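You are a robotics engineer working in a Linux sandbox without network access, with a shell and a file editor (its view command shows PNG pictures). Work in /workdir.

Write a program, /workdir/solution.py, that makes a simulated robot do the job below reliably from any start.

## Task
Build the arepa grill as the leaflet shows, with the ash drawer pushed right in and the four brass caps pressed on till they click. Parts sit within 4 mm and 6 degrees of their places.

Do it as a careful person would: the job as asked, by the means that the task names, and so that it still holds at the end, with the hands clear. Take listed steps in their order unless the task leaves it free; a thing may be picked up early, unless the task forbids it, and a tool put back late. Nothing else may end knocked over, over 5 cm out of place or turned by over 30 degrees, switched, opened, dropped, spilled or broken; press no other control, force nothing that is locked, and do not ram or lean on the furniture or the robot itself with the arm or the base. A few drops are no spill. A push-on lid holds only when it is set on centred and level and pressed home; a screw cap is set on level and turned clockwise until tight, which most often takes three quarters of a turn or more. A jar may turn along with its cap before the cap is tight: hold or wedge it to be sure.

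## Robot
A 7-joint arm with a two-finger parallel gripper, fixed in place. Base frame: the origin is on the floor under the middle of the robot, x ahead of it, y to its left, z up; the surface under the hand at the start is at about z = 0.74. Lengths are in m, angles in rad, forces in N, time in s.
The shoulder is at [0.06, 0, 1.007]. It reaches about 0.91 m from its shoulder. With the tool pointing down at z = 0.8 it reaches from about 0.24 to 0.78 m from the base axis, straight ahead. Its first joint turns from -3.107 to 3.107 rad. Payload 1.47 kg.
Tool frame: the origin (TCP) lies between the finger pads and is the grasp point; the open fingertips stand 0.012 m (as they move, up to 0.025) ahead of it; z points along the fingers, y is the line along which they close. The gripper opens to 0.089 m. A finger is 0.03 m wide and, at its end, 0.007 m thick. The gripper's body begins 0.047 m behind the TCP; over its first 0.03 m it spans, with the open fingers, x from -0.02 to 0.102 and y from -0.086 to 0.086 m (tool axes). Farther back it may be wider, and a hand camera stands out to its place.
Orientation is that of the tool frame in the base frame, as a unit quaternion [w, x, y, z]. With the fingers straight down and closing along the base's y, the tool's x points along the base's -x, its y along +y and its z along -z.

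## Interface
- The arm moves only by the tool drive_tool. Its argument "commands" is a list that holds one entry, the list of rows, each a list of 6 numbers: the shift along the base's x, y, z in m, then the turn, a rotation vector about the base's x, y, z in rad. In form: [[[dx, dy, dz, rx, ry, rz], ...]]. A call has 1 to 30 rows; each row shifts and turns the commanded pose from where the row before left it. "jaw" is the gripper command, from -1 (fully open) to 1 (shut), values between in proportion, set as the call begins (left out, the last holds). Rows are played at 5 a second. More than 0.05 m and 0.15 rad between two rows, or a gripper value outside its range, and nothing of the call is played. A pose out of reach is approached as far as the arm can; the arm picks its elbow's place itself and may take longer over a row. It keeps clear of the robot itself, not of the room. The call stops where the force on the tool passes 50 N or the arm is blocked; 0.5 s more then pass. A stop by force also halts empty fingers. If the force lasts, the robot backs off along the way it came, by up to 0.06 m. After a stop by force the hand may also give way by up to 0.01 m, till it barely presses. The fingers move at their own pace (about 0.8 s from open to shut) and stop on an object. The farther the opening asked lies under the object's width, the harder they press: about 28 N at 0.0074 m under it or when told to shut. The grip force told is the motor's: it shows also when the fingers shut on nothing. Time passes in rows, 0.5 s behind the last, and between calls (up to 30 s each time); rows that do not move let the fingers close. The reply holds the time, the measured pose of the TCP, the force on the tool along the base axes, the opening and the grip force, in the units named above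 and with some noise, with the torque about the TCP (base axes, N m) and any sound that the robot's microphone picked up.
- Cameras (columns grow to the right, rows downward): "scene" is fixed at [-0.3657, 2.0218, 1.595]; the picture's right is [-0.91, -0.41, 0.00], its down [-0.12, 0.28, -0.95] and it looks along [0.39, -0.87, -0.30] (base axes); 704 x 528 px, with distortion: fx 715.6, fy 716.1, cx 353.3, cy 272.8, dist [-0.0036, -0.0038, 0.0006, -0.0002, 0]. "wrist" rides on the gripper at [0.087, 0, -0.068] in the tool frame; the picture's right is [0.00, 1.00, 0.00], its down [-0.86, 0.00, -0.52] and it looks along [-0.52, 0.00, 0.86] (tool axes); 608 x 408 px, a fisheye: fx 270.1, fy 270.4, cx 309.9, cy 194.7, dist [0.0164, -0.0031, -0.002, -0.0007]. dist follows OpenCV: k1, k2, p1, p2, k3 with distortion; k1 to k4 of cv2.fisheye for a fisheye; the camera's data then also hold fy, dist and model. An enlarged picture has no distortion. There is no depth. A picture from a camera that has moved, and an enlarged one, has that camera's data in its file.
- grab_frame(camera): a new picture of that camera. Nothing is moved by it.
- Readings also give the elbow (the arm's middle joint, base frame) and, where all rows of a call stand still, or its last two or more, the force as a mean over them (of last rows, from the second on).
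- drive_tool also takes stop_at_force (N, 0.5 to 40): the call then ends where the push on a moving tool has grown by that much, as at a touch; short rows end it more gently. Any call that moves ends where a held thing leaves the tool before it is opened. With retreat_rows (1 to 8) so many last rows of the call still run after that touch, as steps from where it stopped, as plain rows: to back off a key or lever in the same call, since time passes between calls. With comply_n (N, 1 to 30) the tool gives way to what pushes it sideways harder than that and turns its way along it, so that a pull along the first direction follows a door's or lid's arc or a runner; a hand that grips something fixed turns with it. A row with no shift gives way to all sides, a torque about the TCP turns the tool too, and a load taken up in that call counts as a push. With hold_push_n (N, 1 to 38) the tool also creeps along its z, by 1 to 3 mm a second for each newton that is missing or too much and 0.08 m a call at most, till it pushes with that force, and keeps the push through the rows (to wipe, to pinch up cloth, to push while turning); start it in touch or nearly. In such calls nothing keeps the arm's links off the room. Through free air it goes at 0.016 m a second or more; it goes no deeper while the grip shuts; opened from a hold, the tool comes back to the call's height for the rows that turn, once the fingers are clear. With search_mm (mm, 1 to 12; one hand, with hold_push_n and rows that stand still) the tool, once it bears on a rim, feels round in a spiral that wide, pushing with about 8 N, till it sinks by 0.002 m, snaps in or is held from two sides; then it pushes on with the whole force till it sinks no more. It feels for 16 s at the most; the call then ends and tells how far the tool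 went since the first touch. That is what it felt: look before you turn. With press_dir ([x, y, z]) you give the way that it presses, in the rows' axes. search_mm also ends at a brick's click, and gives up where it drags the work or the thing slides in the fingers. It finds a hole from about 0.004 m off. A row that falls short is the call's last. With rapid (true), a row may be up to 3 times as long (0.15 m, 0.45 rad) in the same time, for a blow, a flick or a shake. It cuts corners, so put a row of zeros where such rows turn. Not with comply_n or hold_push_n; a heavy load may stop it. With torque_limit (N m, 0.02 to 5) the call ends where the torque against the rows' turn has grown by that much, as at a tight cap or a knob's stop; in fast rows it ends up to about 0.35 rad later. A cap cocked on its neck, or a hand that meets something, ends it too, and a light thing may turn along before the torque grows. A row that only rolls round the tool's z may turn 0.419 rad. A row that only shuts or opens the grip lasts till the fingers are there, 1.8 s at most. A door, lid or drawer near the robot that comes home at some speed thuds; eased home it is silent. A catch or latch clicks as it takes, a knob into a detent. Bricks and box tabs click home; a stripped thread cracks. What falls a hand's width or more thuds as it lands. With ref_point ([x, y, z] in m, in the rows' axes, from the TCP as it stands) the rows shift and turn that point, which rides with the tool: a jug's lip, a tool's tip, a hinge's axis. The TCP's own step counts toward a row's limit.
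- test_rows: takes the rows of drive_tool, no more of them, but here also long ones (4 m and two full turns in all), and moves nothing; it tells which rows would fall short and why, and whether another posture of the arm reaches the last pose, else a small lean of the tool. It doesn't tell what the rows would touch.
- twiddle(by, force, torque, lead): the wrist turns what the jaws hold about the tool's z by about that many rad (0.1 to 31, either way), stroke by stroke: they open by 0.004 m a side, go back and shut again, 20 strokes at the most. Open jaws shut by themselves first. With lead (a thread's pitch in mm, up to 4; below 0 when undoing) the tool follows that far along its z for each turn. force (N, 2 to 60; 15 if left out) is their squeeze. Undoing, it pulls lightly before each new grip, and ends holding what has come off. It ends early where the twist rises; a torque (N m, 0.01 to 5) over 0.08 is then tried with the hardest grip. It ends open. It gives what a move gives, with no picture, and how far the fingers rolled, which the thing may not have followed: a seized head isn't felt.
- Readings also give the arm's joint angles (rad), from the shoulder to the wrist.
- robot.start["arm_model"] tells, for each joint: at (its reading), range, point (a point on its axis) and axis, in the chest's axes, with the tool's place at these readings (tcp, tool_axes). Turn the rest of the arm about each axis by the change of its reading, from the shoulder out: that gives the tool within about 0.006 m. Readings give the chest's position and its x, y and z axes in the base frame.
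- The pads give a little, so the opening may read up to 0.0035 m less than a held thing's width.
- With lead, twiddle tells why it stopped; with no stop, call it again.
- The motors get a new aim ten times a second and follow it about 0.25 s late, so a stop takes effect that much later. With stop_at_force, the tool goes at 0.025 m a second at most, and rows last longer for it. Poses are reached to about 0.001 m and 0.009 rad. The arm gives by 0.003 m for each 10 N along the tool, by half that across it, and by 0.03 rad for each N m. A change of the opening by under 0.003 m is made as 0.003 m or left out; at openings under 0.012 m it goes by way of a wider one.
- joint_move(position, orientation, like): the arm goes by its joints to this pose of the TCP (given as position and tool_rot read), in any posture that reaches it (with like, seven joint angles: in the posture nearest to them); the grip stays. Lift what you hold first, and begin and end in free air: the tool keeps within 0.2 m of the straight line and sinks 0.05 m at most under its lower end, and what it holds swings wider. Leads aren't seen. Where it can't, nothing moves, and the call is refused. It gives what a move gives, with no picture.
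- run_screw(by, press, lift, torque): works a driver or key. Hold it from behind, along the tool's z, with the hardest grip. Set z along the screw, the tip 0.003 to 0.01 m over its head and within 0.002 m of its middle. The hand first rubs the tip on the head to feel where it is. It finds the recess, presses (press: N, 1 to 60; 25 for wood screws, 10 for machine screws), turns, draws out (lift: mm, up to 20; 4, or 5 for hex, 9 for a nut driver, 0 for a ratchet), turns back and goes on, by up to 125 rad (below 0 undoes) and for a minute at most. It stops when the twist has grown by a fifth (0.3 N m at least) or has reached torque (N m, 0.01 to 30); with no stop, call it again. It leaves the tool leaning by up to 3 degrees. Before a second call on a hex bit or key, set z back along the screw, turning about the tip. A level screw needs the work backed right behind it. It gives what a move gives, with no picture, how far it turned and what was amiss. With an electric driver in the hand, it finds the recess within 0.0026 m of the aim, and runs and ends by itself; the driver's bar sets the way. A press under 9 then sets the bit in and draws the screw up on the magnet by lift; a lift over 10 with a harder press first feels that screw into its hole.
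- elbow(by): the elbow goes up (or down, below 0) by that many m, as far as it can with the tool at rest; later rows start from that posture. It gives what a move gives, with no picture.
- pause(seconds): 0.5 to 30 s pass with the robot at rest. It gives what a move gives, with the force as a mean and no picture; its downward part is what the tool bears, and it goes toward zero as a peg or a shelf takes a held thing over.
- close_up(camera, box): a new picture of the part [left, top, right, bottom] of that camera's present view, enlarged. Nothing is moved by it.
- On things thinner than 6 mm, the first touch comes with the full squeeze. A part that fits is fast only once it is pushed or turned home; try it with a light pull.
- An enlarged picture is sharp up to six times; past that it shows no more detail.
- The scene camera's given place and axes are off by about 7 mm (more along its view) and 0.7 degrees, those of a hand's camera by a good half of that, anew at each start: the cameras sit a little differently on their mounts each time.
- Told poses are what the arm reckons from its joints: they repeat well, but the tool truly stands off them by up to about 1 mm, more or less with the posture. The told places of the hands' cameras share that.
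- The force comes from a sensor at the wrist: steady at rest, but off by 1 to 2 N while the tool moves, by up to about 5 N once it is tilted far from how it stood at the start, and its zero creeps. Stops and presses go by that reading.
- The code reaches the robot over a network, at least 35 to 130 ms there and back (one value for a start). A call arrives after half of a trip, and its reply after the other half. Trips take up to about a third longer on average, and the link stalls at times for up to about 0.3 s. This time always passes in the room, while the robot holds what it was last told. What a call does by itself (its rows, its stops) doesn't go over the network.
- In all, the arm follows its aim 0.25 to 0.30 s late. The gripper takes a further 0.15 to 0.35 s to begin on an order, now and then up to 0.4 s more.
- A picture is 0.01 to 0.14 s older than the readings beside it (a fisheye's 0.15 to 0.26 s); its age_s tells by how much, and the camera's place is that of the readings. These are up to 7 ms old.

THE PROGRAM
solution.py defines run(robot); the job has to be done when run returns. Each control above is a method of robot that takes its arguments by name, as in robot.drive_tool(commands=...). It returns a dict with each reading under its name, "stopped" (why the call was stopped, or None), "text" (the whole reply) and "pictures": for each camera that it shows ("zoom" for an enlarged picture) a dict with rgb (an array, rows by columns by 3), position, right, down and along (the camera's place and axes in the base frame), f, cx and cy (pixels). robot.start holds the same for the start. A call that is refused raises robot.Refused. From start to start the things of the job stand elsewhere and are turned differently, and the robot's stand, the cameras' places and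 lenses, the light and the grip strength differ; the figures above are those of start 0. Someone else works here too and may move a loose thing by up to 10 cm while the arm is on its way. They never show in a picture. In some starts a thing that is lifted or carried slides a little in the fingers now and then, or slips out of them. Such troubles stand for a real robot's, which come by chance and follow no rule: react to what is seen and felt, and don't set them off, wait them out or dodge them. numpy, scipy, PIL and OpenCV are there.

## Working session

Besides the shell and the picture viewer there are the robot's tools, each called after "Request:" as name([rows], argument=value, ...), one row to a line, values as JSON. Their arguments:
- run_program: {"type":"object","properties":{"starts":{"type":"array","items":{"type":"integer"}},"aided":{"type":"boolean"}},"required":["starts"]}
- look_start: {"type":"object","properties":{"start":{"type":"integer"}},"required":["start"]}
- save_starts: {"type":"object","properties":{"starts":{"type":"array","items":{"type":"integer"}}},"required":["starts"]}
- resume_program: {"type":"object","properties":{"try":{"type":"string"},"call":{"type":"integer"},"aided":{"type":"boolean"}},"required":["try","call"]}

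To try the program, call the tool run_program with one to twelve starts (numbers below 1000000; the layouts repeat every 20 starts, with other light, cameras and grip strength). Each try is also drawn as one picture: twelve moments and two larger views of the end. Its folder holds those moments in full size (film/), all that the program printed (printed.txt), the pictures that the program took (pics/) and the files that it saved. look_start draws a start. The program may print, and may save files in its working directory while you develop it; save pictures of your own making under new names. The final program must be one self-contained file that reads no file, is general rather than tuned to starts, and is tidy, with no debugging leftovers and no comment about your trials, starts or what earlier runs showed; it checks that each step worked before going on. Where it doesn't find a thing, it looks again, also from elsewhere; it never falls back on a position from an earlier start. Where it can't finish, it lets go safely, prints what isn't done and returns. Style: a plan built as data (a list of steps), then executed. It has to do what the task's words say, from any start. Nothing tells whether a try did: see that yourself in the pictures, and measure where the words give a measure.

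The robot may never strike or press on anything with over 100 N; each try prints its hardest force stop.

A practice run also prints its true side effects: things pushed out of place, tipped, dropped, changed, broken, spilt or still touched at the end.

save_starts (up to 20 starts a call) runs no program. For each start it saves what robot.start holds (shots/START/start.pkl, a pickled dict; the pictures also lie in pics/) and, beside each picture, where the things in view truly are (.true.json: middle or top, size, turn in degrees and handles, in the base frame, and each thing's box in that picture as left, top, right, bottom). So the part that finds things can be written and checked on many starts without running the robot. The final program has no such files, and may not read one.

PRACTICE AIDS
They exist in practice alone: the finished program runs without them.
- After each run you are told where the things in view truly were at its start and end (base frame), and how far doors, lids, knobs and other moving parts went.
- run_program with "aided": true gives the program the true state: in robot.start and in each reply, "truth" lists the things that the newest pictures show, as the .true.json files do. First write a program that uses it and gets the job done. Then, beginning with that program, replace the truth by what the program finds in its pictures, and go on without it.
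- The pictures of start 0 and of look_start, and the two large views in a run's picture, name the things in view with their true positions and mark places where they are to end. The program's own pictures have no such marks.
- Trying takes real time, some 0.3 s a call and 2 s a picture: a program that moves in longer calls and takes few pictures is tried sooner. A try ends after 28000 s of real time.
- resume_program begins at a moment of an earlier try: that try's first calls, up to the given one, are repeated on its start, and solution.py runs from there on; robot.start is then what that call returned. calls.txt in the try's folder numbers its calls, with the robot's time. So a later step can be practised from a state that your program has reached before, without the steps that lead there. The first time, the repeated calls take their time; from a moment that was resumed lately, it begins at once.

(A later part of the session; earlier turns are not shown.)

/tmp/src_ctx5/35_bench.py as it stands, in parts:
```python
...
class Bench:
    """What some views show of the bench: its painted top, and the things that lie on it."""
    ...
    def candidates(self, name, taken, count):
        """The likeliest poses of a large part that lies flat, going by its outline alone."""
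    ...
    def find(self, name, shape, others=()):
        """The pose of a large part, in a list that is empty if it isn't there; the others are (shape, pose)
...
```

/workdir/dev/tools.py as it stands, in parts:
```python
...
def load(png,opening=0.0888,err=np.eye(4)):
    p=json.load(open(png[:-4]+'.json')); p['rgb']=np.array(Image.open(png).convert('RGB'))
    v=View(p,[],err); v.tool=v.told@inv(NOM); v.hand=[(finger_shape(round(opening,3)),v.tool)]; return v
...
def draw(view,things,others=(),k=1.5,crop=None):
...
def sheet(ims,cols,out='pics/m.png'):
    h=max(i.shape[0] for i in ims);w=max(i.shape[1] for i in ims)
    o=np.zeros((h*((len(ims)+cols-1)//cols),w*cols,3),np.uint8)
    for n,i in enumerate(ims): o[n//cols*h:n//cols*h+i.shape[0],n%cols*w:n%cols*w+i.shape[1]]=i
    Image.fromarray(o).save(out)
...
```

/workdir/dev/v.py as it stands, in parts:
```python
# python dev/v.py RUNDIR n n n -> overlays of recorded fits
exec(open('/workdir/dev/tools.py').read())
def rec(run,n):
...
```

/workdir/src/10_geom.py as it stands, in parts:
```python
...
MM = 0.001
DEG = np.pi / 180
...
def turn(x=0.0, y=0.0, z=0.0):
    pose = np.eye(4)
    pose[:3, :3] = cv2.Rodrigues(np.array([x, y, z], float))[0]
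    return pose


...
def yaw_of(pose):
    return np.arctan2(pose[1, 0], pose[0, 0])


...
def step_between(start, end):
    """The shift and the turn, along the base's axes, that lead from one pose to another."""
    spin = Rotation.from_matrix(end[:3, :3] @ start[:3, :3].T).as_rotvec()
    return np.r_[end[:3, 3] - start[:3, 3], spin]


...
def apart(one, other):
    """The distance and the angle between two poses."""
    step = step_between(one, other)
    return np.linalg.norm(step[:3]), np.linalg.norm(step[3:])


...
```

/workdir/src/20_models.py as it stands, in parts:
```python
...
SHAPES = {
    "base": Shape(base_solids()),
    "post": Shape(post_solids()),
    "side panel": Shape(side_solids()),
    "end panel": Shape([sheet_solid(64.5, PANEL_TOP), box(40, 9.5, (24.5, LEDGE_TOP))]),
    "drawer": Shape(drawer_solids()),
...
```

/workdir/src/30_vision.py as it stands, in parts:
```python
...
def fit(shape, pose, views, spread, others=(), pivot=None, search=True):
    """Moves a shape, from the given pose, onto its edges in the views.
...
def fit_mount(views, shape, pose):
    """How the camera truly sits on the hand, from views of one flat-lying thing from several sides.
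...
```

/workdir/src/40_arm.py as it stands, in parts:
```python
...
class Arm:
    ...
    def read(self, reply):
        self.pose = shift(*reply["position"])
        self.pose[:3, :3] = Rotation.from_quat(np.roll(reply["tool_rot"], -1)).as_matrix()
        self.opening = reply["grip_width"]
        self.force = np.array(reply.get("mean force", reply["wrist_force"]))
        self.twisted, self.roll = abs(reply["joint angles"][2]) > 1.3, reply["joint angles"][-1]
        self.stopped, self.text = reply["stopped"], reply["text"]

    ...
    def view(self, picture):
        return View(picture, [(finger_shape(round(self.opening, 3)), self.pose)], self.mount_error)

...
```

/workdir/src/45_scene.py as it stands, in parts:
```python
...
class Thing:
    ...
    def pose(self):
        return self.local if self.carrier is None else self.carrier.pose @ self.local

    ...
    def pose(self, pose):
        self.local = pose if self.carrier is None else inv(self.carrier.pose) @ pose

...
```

View /workdir/runs/014_start21/film.png

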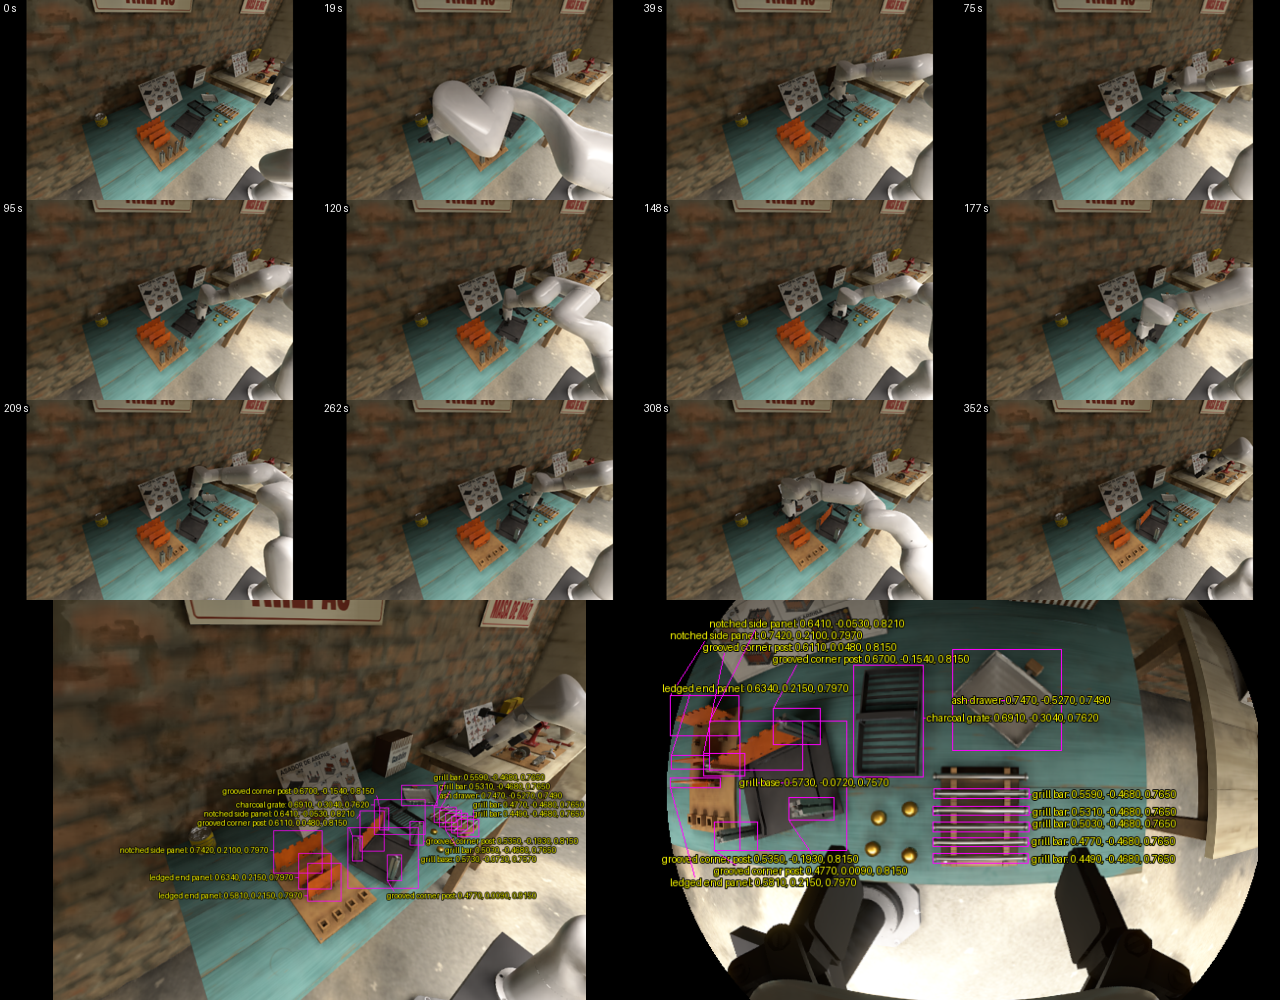

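```bash
cd /workdir; for s in 21 29 33 35 38 30 31; do echo "## $s"; awk '/^== side panel 1/{p=1} /^== end panel 1/{p=0} p' runs/014_start$s/printed.txt | cut -c1-200 | head -22; done
```

```text
## 21
== side panel 1 of 2 c138 t269 cpu33 real586 rss274
  take side panel [688.7 214.7 749.4] cost 0.0 lean 0 strain 0 stretch 0.593 roll -71
  s40 c141 side panel sup 0.85/150 d[0.0 -0.7 -0.0][-1.0 0.0 -0.0] vs truth [-0.4 -0.2 -0.6] yaw -0.0 tilt 1
  s41 c147 side panel (held) sup 0.76>0.75>0.74/99 d[0.0 -0.0 -0.1][-0.0 -0.1 -0.0] vs truth [-0.0 -0.2 -0.4] yaw 0.3 tilt 1 slid [-0.2 -0.1 -0.5]
  s42 c147 base sup 0.81/500 d[1.1 0.3 -0.0][0.0 0.0 -0.2] vs truth [-0.2 -1.2 3.4] yaw 0.1 tilt 0
    c151 t299 at [640.4 -53.7 860.2] F[-0.8 -0.2 -2.3] w2.9 touch  
  let go at [0.1 70.6 34.2] F[-0.8 -0.2 -2.3] w2.9
  s43 c154 side panel sup 0.65>0.63/148 d[-1.3 0.4 0.2][-0.0 0.7 -0.3] vs truth [-0.8 0.1 -0.4] yaw -0.2 tilt 0
== side panel 2 of 2 c154 t302 cpu34 real671 rss274
  take side panel [738.7 214.7 749.4] cost 0.7 lean 0 strain 2 stretch 0.626 roll -72
  s44 c156 side panel sup 0.79/148 d[-0.3 -1.8 0.3][-1.4 0.1 -0.1] vs truth [0.3 -0.5 -0.3] yaw -0.1 tilt 1
    c162 t318 at [735.5 215.6 839.8] F[7.3 3.2 -0.2] w3.2 touch  
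side panel 2 of 2: the side panel did not come free
== side panel 2 of 2 c162 t318 cpu34 real702 rss274
    c163 t320 at [734.7 209.9 859.5] F[4.2 3.9 1.0] w2.9 stopped in row 4: the force on the tool passed its limit at 57 N (the readings are from after the stop); the commanded pose is now the measured
    new keys {'stops so far': '1, the hardest at 57 N'}
side panel 2 of 2: the arm was stopped on its way
== side panel 2 of 2 c163 t320 cpu34 real706 rss274
    c164 t322 at [714.3 200.8 985.3] F[-0.4 0.0 -0.5] w0.0 stopped in row 4: the held thing left the tool; the commanded pose is now the measured one  
side panel 2 of 2: the arm was stopped on its way
  DROPPED side panel c164 from [719.3 200.4 898.8]
Not done: side panel 2 of 2, end panel 1 of 2, end panel 2 of 2, clearing the drawer's lane, drawer 1 of 1, grate 1 of 1, bar 1 of 6, bar 2 of 6, bar 3 of 6, bar 4 of 6, bar 5 of 6, bar 6 of 6, cap 1 
## 29
== side panel 1 of 2 c236 t462 cpu57 real914 rss271
  take side panel [688.2 315.2 749.9] cost 0.7 lean 0 strain 2 stretch 0.618 roll -63
  s67 c239 side panel sup 0.79/159 d[-0.0 -2.0 0.3][-1.6 0.2 -0.1] vs truth [-0.1 0.3 0.1] yaw -0.2 tilt 1
  s68 c245 side panel (held) sup 0.73>0.78>0.78/105 d[-0.7 -0.7 -0.3][-0.4 0.8 0.4] vs truth [-1.3 -1.2 2.8] yaw -0.8 tilt 4 slid [1.3 0.4 2.5]
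  s69 c245 base sup 0.79/475 d[-0.8 -1.1 -0.0][0.0 0.0 0.1] vs truth [-0.5 0.6 3.9] yaw -0.4 tilt 0
    c249 t490 at [645.4 -7.4 867.3] F[-1.1 -2.5 -2.5] w2.9 touch  
  let go at [3.1 70.3 41.0] F[-1.1 -2.5 -2.5] w2.9
  s70 c252 side panel sup 0.59>0.63/148 d[1.3 0.5 0.3][0.0 -0.1 0.1] vs truth [-1.0 1.4 0.2] yaw -0.4 tilt 0
== side panel 2 of 2 c252 t493 cpu58 real990 rss271
  take side panel [738.2 315.1 749.9] cost 1.5 lean 25 strain 3 stretch 0.624 roll -71
  s71 c254 side panel sup 0.84/203 d[0.6 -0.8 0.4][-1.3 -0.0 -0.0] vs truth [-1.0 0.7 0.3] yaw -0.1 tilt 1
  s72 c262 side panel (held) sup 0.70>0.69>0.68/97 d[0.1 -0.6 -1.7][-0.5 0.1 0.4] vs truth [-3.6 -6.1 9.8] yaw -0.1 tilt 11 slid [2.3 0.8 10.2]
  s73 c262 base sup 0.72/569 d[0.4 0.2 -0.0][0.0 0.0 -0.1] vs truth [-0.5 0.1 3.9] yaw -0.5 tilt 0
    c266 t518 at [514.1 40.1 929.4] F[-0.4 0.4 -3.9] w2.9 touch  
side panel 2 of 2: the side panel did not go down
== side panel 2 of 2 c267 t520 cpu59 real1053 rss271
  s74 c269 side panel (held) sup 0.48>0.52>0.48/94 d[0.7 -0.2 -0.2][-0.8 0.1 0.2] vs truth [-5.0 -15.1 9.0] yaw -1.1 tilt 29 slid [11.7 -0.5 13.1]
  s75 c269 base sup 0.73/560 d[-0.0 -0.1 -0.0][0.0 0.0 -0.0] vs truth [-0.7 0.1 3.9] yaw -0.5 tilt 0
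    c271 t527 at [514.2 39.0 918.0] F[-0.3 0.1 -3.8] w2.9 touch  
side panel 2 of 2: the side panel did not go down
== side panel 2 of 2 c272 t531 cpu60 real1090 rss271
  s76 c274 side panel (held) sup 0.44>0.53>0.54/79 d[-1.9 -2.0 5.4][0.1 -1.6 0.2] vs truth [-9.8 -20.1 1.2] yaw -0.6 tilt 39 slid [17.7 0.3 13.5]
## 33
== side panel 1 of 2 c195 t397 cpu38 real811 rss254
  take side panel [739.2 264.8 750.0] cost 0.8 lean 25 strain 0 stretch 0.625 roll -75
  s49 c198 side panel sup 0.78/147 d[1.1 -1.1 0.4][-1.0 0.1 -0.0] vs truth [0.4 0.9 0.4] yaw 0.1 tilt 1
  s50 c204 side panel (held) sup 0.71>0.71>0.71/98 d[-0.2 -0.3 -1.1][0.0 0.3 -0.1] vs truth [0.4 -0.3 1.1] yaw 0.0 tilt 0 slid [-0.8 0.0 -0.1]
  s51 c204 base sup 0.83/477 d[0.6 0.2 0.0][0.0 0.0 -0.1] vs truth [0.3 -0.3 4.0] yaw -0.5 tilt 0
    c206 t426 at [651.4 -14.8 866.5] F[-0.5 0.0 -3.0] w2.9 touch  
  let go at [0.4 70.2 35.1] F[-0.5 0.0 -3.0] w2.9
  s52 c209 side panel sup 0.81/147 d[0.9 0.1 0.6][-0.0 -0.0 0.0] vs truth [0.4 -1.0 0.6] yaw 0.5 tilt 0
== side panel 2 of 2 c209 t430 cpu39 real901 rss254
  take side panel [789.2 264.9 750.0] cost 3.0 lean 45 strain 5 stretch 0.637 roll -76
  s53 c211 side panel sup 0.82/188 d[-0.9 -1.0 0.4][-1.2 -0.0 -0.1] vs truth [0.2 -1.0 0.4] yaw 0.1 tilt 1
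    c216 t446 at [770.8 259.7 979.6] F[-0.1 -0.2 -0.4] w0.0 stopped in row 4: the held thing left the tool; the commanded pose is now the measured one  
side panel 2 of 2: the arm was stopped on its way
  DROPPED side panel c216 from [777.2 259.7 883.4]
Not done: side panel 2 of 2, end panel 1 of 2, end panel 2 of 2, clearing the drawer's lane, drawer 1 of 1, grate 1 of 1, bar 1 of 6, bar 2 of 6, bar 3 of 6, bar 4 of 6, bar 5 of 6, bar 6 of 6, cap 1 
                                                                                                                                                                                                        
## 35
== side panel 1 of 2 c221 t433 cpu51 real870 rss269
  take side panel [738.0 366.0 750.5] cost 1.5 lean 45 strain 0 stretch 0.630 roll -72
  s53 c224 side panel sup 0.79/148 d[-0.7 -1.1 -0.0][-1.0 -0.0 -0.0] vs truth [-0.7 0.3 0.5] yaw 0.1 tilt 1
  s54 c230 side panel (held) sup 0.74>0.77>0.77/79 d[-0.5 -0.0 -0.5][0.0 -0.2 -0.1] vs truth [-0.5 0.3 -0.1] yaw 0.4 tilt 0 slid [-0.6 0.6 -0.9]
  s55 c230 base sup 0.89/368 d[0.5 0.1 0.0][0.0 0.0 0.1] vs truth [-0.2 0.2 4.5] yaw 0.1 tilt 0
    c232 t460 at [645.4 62.2 870.6] F[-0.8 -0.7 -3.0] w2.9 touch  
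  let go at [0.3 70.2 33.7] F[-0.8 -0.7 -3.0] w2.9
  s56 c235 side panel sup 0.80/144 d[-1.3 -0.2 0.3][-0.1 -0.1 0.1] vs truth [-0.1 -0.8 0.8] yaw 0.3 tilt 0
== side panel 2 of 2 c235 t464 cpu52 real946 rss269
  take side panel [788.0 366.1 750.5] cost 5.4 lean 45 strain 11 stretch 0.633 roll -63
  s57 c237 side panel sup 0.82/213 d[-1.0 -1.7 0.2][-1.4 -0.1 -0.0] vs truth [-0.4 -0.0 0.7] yaw 0.1 tilt 1
side panel 2 of 2: the fingers did not close on the part
== side panel 2 of 2 c243 t478 cpu53 real967 rss269
  take side panel [789.7 365.1 750.7] cost 4.4 lean 45 strain 11 stretch 0.635 roll -61
  s58 c245 side panel sup 0.83/184 d[0.3 -0.3 0.3][-1.5 -0.0 0.0] vs truth [-0.3 0.3 1.0] yaw 0.1 tilt 3
    c249 t488 at [783.7 364.2 847.1] F[1.2 -0.2 -0.3] w26.0 None  OUT OF REACH
    new keys {'out of reach, approached as far as the arm can': 'row 1 (row 1: the arm is stretched; short by 0.0 m and 0.052 rad)'}
side panel 2 of 2: a pose is out of reach
== side panel 2 of 2 c249 t488 cpu53 real985 rss269
  take side panel [790.0 365.4 751.1] cost 3.8 lean 45 strain 8 stretch 0.636 roll -64
  s59 c251 side panel sup 0.77/244 d[-0.3 0.4 -0.1][-0.0 0.0 -0.0] vs truth [-0.7 0.1 0.9] yaw 0.1 tilt 3
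    c258 t502 at [781.8 352.7 893.2] F[-1.1 0.9 5.5] w0.0 stopped in row 4: the force on the tool passed its limit at 50 N (the readings are from after the stop); the commanded pose is now the measure
## 38
== side panel 1 of 2 c230 t433 cpu50 real874 rss263
  take side panel [738.7 267.2 751.4] cost 0.8 lean 25 strain 0 stretch 0.626 roll -76
  s64 c233 side panel sup 0.78/149 d[-1.6 -1.9 0.0][-1.3 -0.0 -0.0] vs truth [0.5 0.6 1.4] yaw 0.7 tilt 1
  s65 c240 side panel (held) sup 0.74>0.72>0.72/92 d[-0.3 0.1 0.5][0.2 -0.1 -0.6] vs truth [-0.0 0.9 0.9] yaw 1.0 tilt 1 slid [0.0 0.4 1.7]
  s66 c240 base sup 0.84/503 d[1.3 0.5 0.0][0.0 0.0 -0.0] vs truth [0.9 -1.0 5.4] yaw 0.4 tilt 0
    c244 t465 at [646.7 -6.3 868.3] F[-0.1 0.2 -2.3] w2.9 touch  
  let go at [0.1 70.6 33.9] F[-0.1 0.2 -2.3] w2.9
  s67 c247 side panel sup 0.81/149 d[1.1 -0.1 0.5][0.0 0.1 0.0] vs truth [1.1 0.1 1.9] yaw 0.4 tilt 0
== side panel 2 of 2 c247 t468 cpu51 real967 rss263
  take side panel [788.7 267.9 751.4] cost 3.8 lean 45 strain 8 stretch 0.627 roll -72
  s68 c249 side panel sup 0.79/160 d[-1.3 -2.5 0.3][-2.1 0.0 -0.1] vs truth [0.5 1.6 1.7] yaw 0.6 tilt 1
  s69 c256 side panel (held) sup 0.75>0.70>0.73/90 d[0.9 0.3 0.4][0.4 0.3 -0.5] vs truth [-2.1 7.0 13.7] yaw 0.3 tilt 10 slid [-3.4 0.7 15.5]
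  s70 c256 base sup 0.73/507 d[-2.1 -1.1 0.0][0.0 0.0 0.2] vs truth [-0.9 0.8 5.4] yaw 0.6 tilt 0
    c258 t493 at [512.6 -47.2 944.0] F[0.0 0.1 -3.5] w2.9 touch  
side panel 2 of 2: the side panel did not go down
== side panel 2 of 2 c259 t495 cpu52 real1035 rss263
  s71 c261 side panel (held) sup 0.60>0.61>0.70/91 d[-3.8 0.1 -6.9][0.1 12.9 -0.1] vs truth [-5.3 16.7 16.7] yaw 0.6 tilt 29 slid [6.7 0.9 24.6]
  s72 c261 base sup 0.70>0.70/485 d[0.2 0.1 0.0][0.0 0.0 0.0] vs truth [-0.8 0.6 5.4] yaw 0.6 tilt 0
    c263 t502 at [514.5 -57.1 945.8] F[0.0 0.2 -3.5] w2.9 touch  
side panel 2 of 2: the side panel did not go down
== side panel 2 of 2 c264 t504 cpu53 real1068 rss263
  s73 c266 side panel (held) sup 0.58>0.66>0.69/92 d[-1.0 0.4 -3.1][0.3 4.0 -0.1] vs truth [-7.9 22.3 20.4] yaw 0.9 tilt 29 slid [17.2 0.6 29.0]
## 30
== side panel 1 of 2 c180 t364 cpu34 real751 rss272
  take side panel [638.8 364.6 750.3] cost 0.0 lean 0 strain 0 stretch 0.613 roll -58
  s47 c183 side panel sup 0.81/142 d[1.2 -1.0 1.0][-0.9 0.2 -0.1] vs truth [0.0 1.0 1.3] yaw -0.1 tilt 1
  s48 c189 side panel (held) sup 0.77>0.77>0.77/106 d[0.1 -0.1 0.1][-0.3 0.5 0.1] vs truth [0.4 1.4 0.9] yaw 0.2 tilt 0 slid [-1.0 0.2 1.0]
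  s49 c189 base sup 0.79/476 d[0.1 -0.5 -0.0][0.0 0.0 0.0] vs truth [-0.4 -0.0 4.3] yaw 0.4 tilt 0
    c193 t394 at [599.6 45.9 862.1] F[1.9 2.2 -2.6] w2.9 touch  
  let go at [-1.1 70.3 35.0] F[1.9 2.2 -2.6] w2.9
  s50 c196 side panel sup 0.61>0.61/150 d[-1.3 0.1 0.2][0.1 0.1 0.2] vs truth [-0.3 -0.7 0.5] yaw -0.4 tilt 0
== side panel 2 of 2 c196 t397 cpu35 real838 rss272
  take side panel [688.8 364.6 750.3] cost 0.8 lean 25 strain 0 stretch 0.607 roll -66
  s51 c198 side panel sup 0.81/149 d[-0.6 -1.3 0.2][-1.2 0.1 -0.0] vs truth [0.2 -0.8 0.4] yaw -0.0 tilt 1
  s52 c204 side panel (held) sup 0.75>0.72>0.72/91 d[0.4 0.3 0.8][-0.1 -0.0 -0.0] vs truth [0.5 -0.7 -0.1] yaw 0.3 tilt 0 slid [0.9 -0.3 0.9]
  s53 c204 base sup 0.70>0.70/584 d[-0.1 0.0 -0.0][0.0 0.0 -0.0] vs truth [-0.4 0.0 4.3] yaw 0.4 tilt 0
    c207 t422 at [467.6 94.5 866.8] F[0.0 0.4 -1.9] w2.9 touch  
  let go at [-0.1 -69.7 33.6] F[0.0 0.4 -1.9] w2.9
  s54 c210 side panel sup 0.66>0.66/152 d[0.3 -0.2 0.0][-0.2 -0.0 -0.1] vs truth [0.2 -0.2 0.3] yaw 0.3 tilt 0
## 31
== side panel 1 of 2 c172 t332 cpu36 real679 rss277
  take side panel [638.5 315.6 750.0] cost 0.0 lean 0 strain 0 stretch 0.588 roll -62
  s43 c175 side panel sup 0.76/142 d[-0.2 -1.2 1.1][-0.5 0.2 -0.0] vs truth [0.2 0.7 1.1] yaw 0.4 tilt 1
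  s44 c181 side panel (held) sup 0.77>0.79>0.75/109 d[0.3 0.5 -1.3][0.2 0.5 -0.3] vs truth [0.6 -0.9 2.7] yaw 0.8 tilt 0 slid [-0.4 0.4 1.4]
  s45 c181 base sup 0.81/485 d[1.0 0.3 0.0][0.0 0.0 -0.1] vs truth [0.3 -1.2 4.0] yaw 0.3 tilt 0
    c183 t360 at [650.4 53.7 862.0] F[-0.2 -0.5 -2.0] w2.8 touch  
  let go at [0.3 70.2 36.6] F[-0.2 -0.5 -2.0] w2.8
  s46 c186 side panel sup 0.80/141 d[2.0 0.5 0.8][0.0 -0.2 -0.0] vs truth [1.8 -2.5 0.8] yaw 0.3 tilt 0
== side panel 2 of 2 c186 t363 cpu37 real750 rss277
  take side panel [688.5 316.0 750.0] cost 0.7 lean 0 strain 2 stretch 0.619 roll -63
  s47 c188 side panel sup 0.65>0.65/150 d[-0.4 -3.0 0.4][-1.5 -0.1 -0.0] vs truth [1.3 0.5 0.4] yaw 0.4 tilt 1
  s48 c196 side panel (held) sup 0.72>0.69>0.71/102 d[1.3 0.3 -0.6][0.2 -0.3 -0.3] vs truth [0.3 0.2 2.8] yaw 0.4 tilt 2 slid [1.2 0.5 2.2]
  s49 c196 base sup 0.72/586 d[-0.8 0.3 0.0][0.0 0.0 0.1] vs truth [0.1 -0.2 4.0] yaw 0.4 tilt 0
    c199 t394 at [525.1 -8.1 863.2] F[-0.8 -0.2 -2.0] w2.8 touch  
  let go at [0.4 -69.2 37.1] F[-0.8 -0.2 -2.0] w2.8
  s50 c202 side panel sup 0.82/142 d[0.9 0.1 0.5][0.0 -0.4 -0.1] vs truth [-0.7 -0.9 0.5] yaw 0.4 tilt 0
```

```bash
cd /workdir
ls runs/014_start20/pics | head -30; head -12 runs/014_start20/printed.txt | cut -c1-200; python - <<'E'
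import json
for c in ('scene','wrist'):
    for t in json.load(open(f'/workdir/shots/0/pics/000_{c}.true.json'))['things']:
        if any(k in t['name'] for k in ('base','grate','drawer')): print(c,t)
E
cat mont.py
```

```text
000_scene.json
000_scene.png
000_wrist.json
000_wrist.png
005_wrist.json
005_wrist.png
008_wrist.json
008_wrist.png
010_wrist.json
010_wrist.png
013_wrist.json
013_wrist.png
015_wrist.json
015_wrist.png
018_zoom.json
018_zoom.png
023_zoom.json
023_zoom.png
025_zoom.json
025_zoom.png
028_zoom.json
028_zoom.png
030_wrist.json
030_wrist.png
033_wrist.json
033_wrist.png
035_wrist.json
035_wrist.png
038_wrist.json
038_wrist.png
== unfolding the arm c0 t0 cpu1 real0 rss108
  unfold c0
== finding the parts c2 t5 cpu1 real6 rss109
  unfold c14
finding the parts: the base is not where it was
== finding the parts c22 t41 cpu4 real77 rss221
finding the parts: the base is not where it was
== finding the parts c40 t76 cpu8 real148 rss221
  unfold c42
  unfold c52
finding the parts: the base is not where it was
== finding the parts c62 t120 cpu11 real234 rss221
scene {'name': 'grill base', 'centre': [0.522, 0.043, 0.757], 'size': [0.25, 0.18, 0.034], 'yaw': -161.0, 'tilt': 0, 'foot_top_z': [0.74, 0.774], 'box': [314, 289, 392, 319]}
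scene {'name': 'ash drawer', 'centre': [0.724, -0.5, 0.749], 'size': [0.15, 0.158, 0.019], 'yaw': 17.0, 'tilt': 0, 'foot_top_z': [0.74, 0.759], 'box': [340, 245, 381, 262]}
scene {'name': 'charcoal grate', 'centre': [0.643, -0.213, 0.762], 'size': [0.203, 0.112, 0.044], 'yaw': 1.0, 'tilt': 0, 'foot_top_z': [0.74, 0.784], 'box': [318, 264, 382, 288]}
wrist {'name': 'grill base', 'centre': [0.522, 0.043, 0.757], 'size': [0.25, 0.18, 0.034], 'yaw': -161.0, 'tilt': 0, 'foot_top_z': [0.74, 0.774], 'box': [90, 87, 224, 242]}
wrist {'name': 'ash drawer', 'centre': [0.724, -0.5, 0.749], 'size': [0.15, 0.158, 0.019], 'yaw': 17.0, 'tilt': 0, 'foot_top_z': [0.74, 0.759], 'box': [24, 211, 69, 264]}
wrist {'name': 'charcoal grate', 'centre': [0.643, -0.213, 0.762], 'size': [0.203, 0.112, 0.044], 'yaw': 1.0, 'tilt': 0, 'foot_top_z': [0.74, 0.784], 'box': [55, 182, 119, 259]}
import sys,glob
from PIL import Image, ImageDraw
# usage: mont.py cols size files...
cols=int(sys.argv[1]); sz=int(sys.argv[2]); fs=sys.argv[3:]
ims=[Image.open(f).convert('RGB') for f in fs]
ims=[i.resize((sz,int(sz*i.height/i.width)),Image.LANCZOS) for i in ims]
h=max(i.height for i in ims); rows=(len(ims)+cols-1)//cols
o=Image.new('RGB',(sz*cols,h*rows))
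for k,(i,f) in enumerate(zip(ims,fs)):
    i=i.point(lambda v:int(255*(v/255)**0.7))
    ImageDraw.Draw(i).text((3,3),f.split('/')[-1],fill=(255,255,0)); o.paste(i,((k%cols)*sz,(k//cols)*h))
o.save('pics/m.png')
```

```bash
cd /workdir; cat > /tmp/a.py <<'E'
exec(open('/workdir/dev/tools.py').read())
R='runs/014_start20/pics/'
W=[load(f) for f in sorted(glob.glob(R+'0*_wrist.png'))[1:6]]
Z=[load(f) for f in sorted(glob.glob(R+'0*_zoom.png'))[:4]]
b=Bench(W,.74); p=b.find('base',SHAPES['base'])[0]; print(p[:3,3],yaw_of(p)/DEG)
for c,s in b.candidates('base',np.zeros_like(b.seen),4):
    views = sorted(W, key=lambda view: apart(view.pose, c)[0])[:2]
    for h in (0,np.pi):
        f=fit(SHAPES['base'], c @ turn(z=h), views, [7 * MM, 7 * MM, 0, 0, 0, 3 * DEG]); print(c[:2,3],yaw_of(c)/DEG,s,f.pose[:2,3],yaw_of(f.pose)/DEG,f.support)
e,q,s=fit_mount(Z,SHAPES['base'],p); print(step_between(np.eye(4),e),q[:3,3],yaw_of(q)/DEG,s)
for v in Z: v.pose=v.told@e
sheet([draw(v,[(SHAPES['base'],q)],k=.8) for v in Z],2)
E
python /tmp/a.py
```

```text
[0.5359 0.0474 0.74  ] -160.90888513223584
[0.535 0.045] 20.0 0.96528405 [0.5359 0.0477] 19.09926925307278 0.4183272
[0.535 0.045] 20.0 0.96528405 [0.5359 0.0474] -160.90888513223584 0.45459256
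[ 0.485 -0.42 ] 90.0 0.7687796 [ 0.4975 -0.4102] 91.1408227684378 0.25979522
[ 0.485 -0.42 ] 90.0 0.7687796 [ 0.4787 -0.4093] -94.32387440054458 0.25819236
[ 0.485 -0.31 ] 90.0 0.7622158 [ 0.498  -0.3211] 88.10880931393656 0.29788193
[ 0.485 -0.31 ] 90.0 0.7622158 [ 0.4781 -0.3103] -86.29700934167485 0.32678574
[0.865 0.05 ] 95.0 0.7526033 [0.862  0.0511] 94.33590630050352 0.26085928
[0.865 0.05 ] 95.0 0.7526033 [0.8622 0.051 ] -85.64154230882778 0.26070434
[-0.0027  0.0018 -0.0108 -0.003  -0.0021  0.0046] [0.5262 0.048  0.74  ] -161.0681291459035 0.35334218
```

View /workdir/pics/m.png

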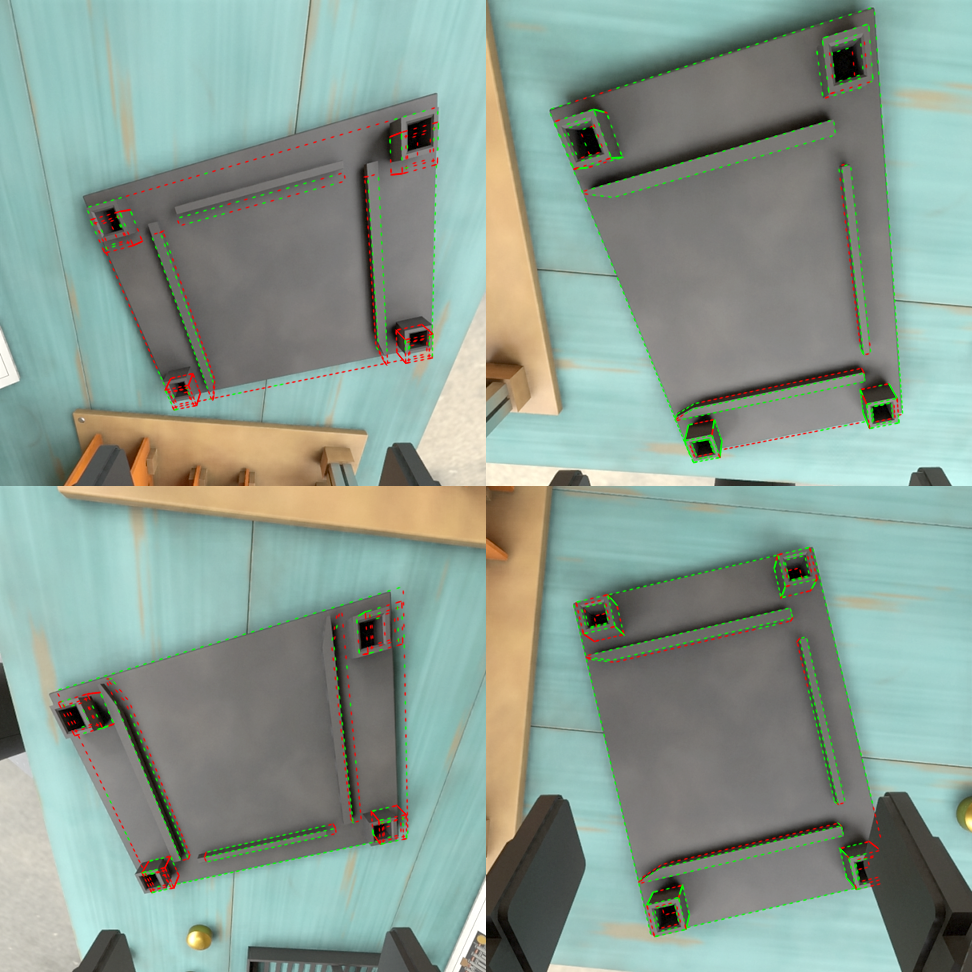

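```bash
cd /workdir; awk '/^--2[456] /{p=1} /^--27 /{p=0} p' runs/014_start27/texts.txt | grep -v -E '^(joint|elbow|chest|truth|tool_rot)' | cut -c1-330; echo; awk '/^--8[56] /{p=1} /^--87 /{p=0} p' runs/014_start25/texts.txt | grep -v -E '^(joint|elbow|chest|truth|tool_rot)'| cut -c1-330; grep -h "as much as" runs/014_start30/texts.txt | head -5 | cut -c1-300; ls -d runs/*/pics | wc -l; for d in runs/*/pics; do echo -n "$d $(ls $d/*zoom.png 2>/dev/null| wc -l); "; done
```

```text
--24 drive_tool {'jaw': 1.0}
clock: 47.1
position: [0.612, -0.1132, 0.8166]
wrist_force: [-0.2, -0.2, -0.4]
mean force: [0.09, -0.39, -0.3]
wrist_torque: [0.02, -0.03, 0.0]
grip_width: 0.0
finger_force: 22.9
--25 drive_tool {'stop_at_force': 4}
clock: 51.2
position: [0.6131, -0.1129, 0.7765]
wrist_force: [-0.1, 0.1, 0.4]
wrist_torque: [0.02, -0.03, 0.01]
grip_width: 0.0
finger_force: 22.7
stops so far: 1, the hardest at 50 N
stopped in row 18: the force on the tool passed its limit at 50 N (the readings are from after the stop); the commanded pose is now the measured one
--26 drive_tool {}
clock: 52.4
position: [0.6124, -0.1127, 0.8165]
wrist_force: [0.0, -0.4, 0.1]
mean force: [-0.21, -0.34, 0.72]
wrist_torque: [0.05, -0.02, -0.01]
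grip_width: 0.0
finger_force: 22.3
stops so far: 1, the hardest at 50 N

--85 drive_tool {'stop_at_force': 35}
clock: 173.5
position: [0.5096, -0.1469, 0.7735]
wrist_force: [-2.0, -4.5, -1.7]
wrist_torque: [-0.09, -0.1, -0.8]
grip_width: 0.0705
finger_force: 7.6
--86 drive_tool {'stop_at_force': 35}
clock: 175.1
position: [0.5262, -0.1491, 0.7742]
wrist_force: [-0.1, -0.3, 0.1]
wrist_torque: [0.04, -0.02, -0.02]
grip_width: 0.0705
finger_force: 0.1
stops so far: 1, the hardest at 50 N
stopped in row 5: the force on the tool passed its limit at 50 N (the readings are from after the stop); the commanded pose is now the measured one
stopped in row 18: the force on the tool changed by as much as was asked; the commanded pose now lies on the row's line, as far along as the tool got
stopped in row 7: the force on the tool changed by as much as was asked; the commanded pose now lies on the row's line, as far along as the tool got
stopped in row 7: the force on the tool changed by as much as was asked; the commanded pose now lies on the row's line, as far along as the tool got
stopped in row 10: the force on the tool changed by as much as was asked; the commanded pose now lies on the row's line, as far along as the tool got
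stopped in row 9: the force on the tool changed by as much as was asked; the commanded pose now lies on the row's line, as far along as the tool got
31
runs/008_start6/pics 33; runs/009_start0/pics 4; runs/009_start13/pics 4; runs/009_start15/pics 0; runs/009_start18/pics 0; runs/009_start2/pics 4; runs/009_start5/pics 4; runs/009_start7/pics 4; runs/009_start8/pics 4; runs/010_start4/pics 40; runs/011_start13/pics 18; runs/011_start2/pics 17; runs/011_start4/pics 42; runs/012_start13/pics 38; runs/012_start2/pics 89; runs/012_start4/pics 33; runs/012_start8/pics 55; runs/013_start24/pics 86; runs/013_start28/pics 46; runs/014_start20/pics 16; runs/014_start21/pics 46; runs/014_start23/pics 94; runs/014_start25/pics 100; runs/014_start26/pics 98; runs/014_start27/pics 68; runs/014_start29/pics 74; runs/014_start30/pics 106; runs/014_start31/pics 100; runs/014_start33/pics 55; runs/014_start35/pics 65; runs/014_start38/pics 71; 
```

```bash
cd /workdir; for s in 29 27 38; do echo "## $s"; awk '/^== base/{p=1} /^== post 1/{p=0} p' runs/014_start$s/printed.txt | grep -v -E ' (cap|grate|drawer) sup' | cut -c1-150 | head -34; done
```

```text
## 29
== base c35 t79 cpu14 real171 rss234
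  height 0.7399 mount [-3.7 1.6 -4.6]
  s5 c37 base sup 0.73/837 d[-0.3 -0.1 0.0][0.0 0.0 -0.0] vs truth [-0.5 0.4 3.9] yaw 0.1 tilt 0
  drag -1 30 from [640.4 12.4] 14 to [580.5 22.4] -111
  s10 c45 base sup 0.76/534 d[0.3 0.2 0.0][0.0 0.0 -0.0] vs truth [-0.3 0.7 3.9] yaw 0.1 tilt 0
  s11 c59 base sup 0.19>0.19/748 UNSEEN d[11.9 -4.2 0.0][0.0 0.0 -3.5] vs truth [-47.6 2.1 3.9] yaw -23.3 tilt 0
  s12 c62 base sup 0.77/881 d[-0.2 -0.6 0.0][0.0 0.0 0.0] vs truth [-1.1 0.6 3.9] yaw -0.5 tilt 0
  drag -1 27 from [618.9 9.6] -2 to [583.9 19.6] -111
  s18 c72 base sup 0.77/533 d[0.2 0.4 0.0][0.0 0.0 -0.0] vs truth [-0.9 1.1 3.9] yaw -0.5 tilt 0
  s19 c83 base sup 0.22>0.26/747 UNSEEN d[17.7 -9.3 0.0][0.0 0.0 5.4] vs truth [-37.8 -0.7 3.9] yaw 0.4 tilt 0
  unfold c84
  s20 c88 base sup 0.74/821 d[-0.1 -0.9 0.0][0.0 0.0 -0.0] vs truth [-1.0 0.3 3.9] yaw 0.2 tilt 0
  drag -1 24 from [606.0 6.3] -16 to [581.0 21.3] -111
  s25 c96 base sup 0.74/530 d[0.4 0.3 0.0][0.0 0.0 -0.0] vs truth [-0.5 0.5 3.9] yaw 0.2 tilt 0
  s26 c107 base sup 0.22>0.23/698 UNSEEN d[20.5 34.1 0.0][0.0 0.0 -4.3] vs truth [7.6 -15.1 3.9] yaw -0.7 tilt 0
  s27 c110 base sup 0.73/749 d[-0.3 -0.9 0.0][0.0 0.0 0.0] vs truth [-0.6 0.7 3.9] yaw -0.6 tilt 0
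  drag -1 22 from [597.3 5.8] -25 to [582.4 20.7] -109
  s32 c118 base sup 0.76/535 d[0.5 0.6 0.0][0.0 0.0 -0.0] vs truth [0.1 1.0 3.9] yaw -0.6 tilt 0
  s33 c131 base sup 0.24>0.27/709 UNSEEN d[24.2 19.4 0.0][0.0 0.0 -10.8] vs truth [4.1 -15.6 3.9] yaw -0.0 tilt 0
  s34 c134 base sup 0.73/743 d[0.5 -1.0 0.0][0.0 0.0 -0.0] vs truth [-0.5 0.6 3.9] yaw -0.4 tilt 0
  drag -1 21 from [588.5 7.7] -31 to [583.5 17.6] -110
  s39 c142 base sup 0.75/530 d[0.1 0.6 0.0][0.0 0.0 -0.0] vs truth [-0.1 1.0 3.9] yaw -0.5 tilt 0
    c147 t306 at [575.8 -61.4 775.2] F[0.6 0.0 0.5] w70.7 stopped in row 3: the held thing left the tool; the commanded pose is now the measured one  
  unfold c150
  s40 c155 base sup 0.78/889 d[-0.8 1.3 0.0][0.0 0.0 -0.3] vs truth [-1.1 0.7 3.9] yaw -0.4 tilt 0
  drag -1 9 from [579.9 18.7] -93 to [579.9 18.7] -112
  s45 c163 base sup 0.78/670 d[0.1 0.6 0.0][0.0 0.0 -0.0] vs truth [-0.5 0.6 3.9] yaw -0.5 tilt 0
  s46 c175 base sup 0.75/745 d[-0.1 -1.3 0.0][0.0 0.0 0.5] vs truth [-0.9 0.0 3.9] yaw -0.4 tilt 0
## 27
== base c35 t77 cpu15 real159 rss238
  height 0.7400 mount [3.9 1.0 0.1]
  s5 c37 base sup 0.74/732 d[0.4 -0.4 0.0][0.0 0.0 0.0] vs truth [-0.3 0.2 4.0] yaw -0.5 tilt 0
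  take grate [597.3 -342.5 740.0] cost 0.0 lean 0 strain 0 stretch 0.562 roll 57
    c54 t108 at [550.8 -370.2 788.3] F[-0.1 -0.4 -2.6] w11.6 touch  
  let go at [218.7 148.7 1.3] F[-0.1 -0.4 -2.6] w11.6
  take cap [419.3 -201.4 740.0] cost 0.0 lean 0 strain 0 stretch 0.336 roll 4
    c70 t137 at [429.9 -269.5 768.9] F[-0.4 -0.3 0.2] w27.5 touch  
  let go at [239.8 -7.4 0.9] F[-0.4 -0.3 0.2] w27.5
  drag 1 17 from [611.7 -112.9] -137 to [561.8 -117.8] -78
  s15 c78 base sup 0.26>0.81/628 d[29.0 -2.0 0.0][0.0 0.0 0.4] vs truth [0.9 1.0 4.0] yaw -0.1 tilt 0
  unfold c86
  s16 c91 base sup 0.17>0.18/722 UNSEEN d[-29.8 6.6 0.0][0.0 0.0 -10.5] vs truth [-30.7 50.2 4.0] yaw -44.9 tilt 0
  s17 c94 base sup 0.77/737 d[0.3 -0.4 0.0][0.0 0.0 0.0] vs truth [0.1 0.5 4.0] yaw -0.0 tilt 0
  drag 1 15 from [594.1 -136.5] -133 to [569.2 -131.6] -83
  s23 c103 base sup 0.75/671 d[-0.8 0.8 0.0][0.0 0.0 -0.0] vs truth [1.2 0.6 4.0] yaw -0.0 tilt 0
  s24 c116 base sup 0.75/758 d[-0.7 -0.3 0.0][0.0 0.0 -1.6] vs truth [0.2 0.9 4.0] yaw -0.8 tilt 0
## 38
== base c38 t82 cpu16 real165 rss231
  height 0.7414 mount [0.3 -1.1 -0.3]
  s6 c40 base sup 0.75/751 d[-0.3 0.1 0.0][0.0 0.0 0.0] vs truth [-0.2 0.4 5.4] yaw 0.4 tilt 0
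  take cap [496.2 -22.2 741.4] cost 0.0 lean 0 strain 0 stretch 0.361 roll 25
    c54 t109 at [470.6 149.5 770.5] F[-0.1 0.2 0.4] w28.1 touch  
  let go at [246.1 170.8 1.1] F[-0.1 0.2 0.4] w28.1
  take cap [491.2 -96.3 741.4] cost 0.0 lean 0 strain 0 stretch 0.366 roll 18
    c68 t136 at [469.7 -210.0 770.2] F[-0.2 0.3 0.8] w28.1 touch  
  let go at [-98.4 272.9 0.8] F[-0.2 0.3 0.8] w28.1
  drag 1 42 from [703.7 -38.5] 106 to [613.9 -28.6] -69
  s16 c76 base sup 0.92/473 d[0.0 -1.1 0.0][0.0 0.0 0.1] vs truth [0.9 0.7 5.4] yaw 0.4 tilt 0
  s17 c88 base sup 0.19>0.18/747 UNSEEN d[8.2 5.5 0.0][0.0 0.0 6.3] vs truth [-61.6 -30.6 5.4] yaw -12.9 tilt 0
  unfold c89
  s18 c93 base sup 0.74/737 d[-0.2 1.6 0.0][0.0 0.0 -0.0] vs truth [0.7 0.8 5.4] yaw 1.1 tilt 0
  drag 0 13 from [685.7 -14.2] -140 to [650.8 -24.2] -140
  s25 c104 base sup 0.84/646 d[-0.5 -0.6 0.0][0.0 0.0 0.0] vs truth [0.7 1.7 5.4] yaw 1.1 tilt 0
  s26 c117 base sup 0.74/737 d[0.7 0.3 0.0][0.0 0.0 0.5] vs truth [-0.2 0.1 5.4] yaw 1.1 tilt 0
  drag 1 19 from [651.8 -25.0] -140 to [581.9 -29.9] -70
  s34 c129 base sup 0.72/687 d[0.7 0.1 0.0][0.0 0.0 0.0] vs truth [-0.6 -0.4 5.4] yaw 1.1 tilt 0
  s35 c141 base sup 0.75/751 d[-14.6 -0.3 0.0][0.0 0.0 -0.9] vs truth [0.6 0.5 5.4] yaw 1.0 tilt 0
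  drag 0 9 from [580.6 -16.6] -72 to [580.6 -36.4] -72
  s41 c149 base sup 0.80/740 d[0.0 1.9 0.0][0.0 0.0 -0.0] vs truth [2.4 1.0 5.4] yaw 1.0 tilt 0
  s42 c161 base sup 0.74/758 d[0.3 -0.5 0.0][0.0 0.0 0.6] vs truth [0.4 -0.3 5.4] yaw 0.6 tilt 0
```

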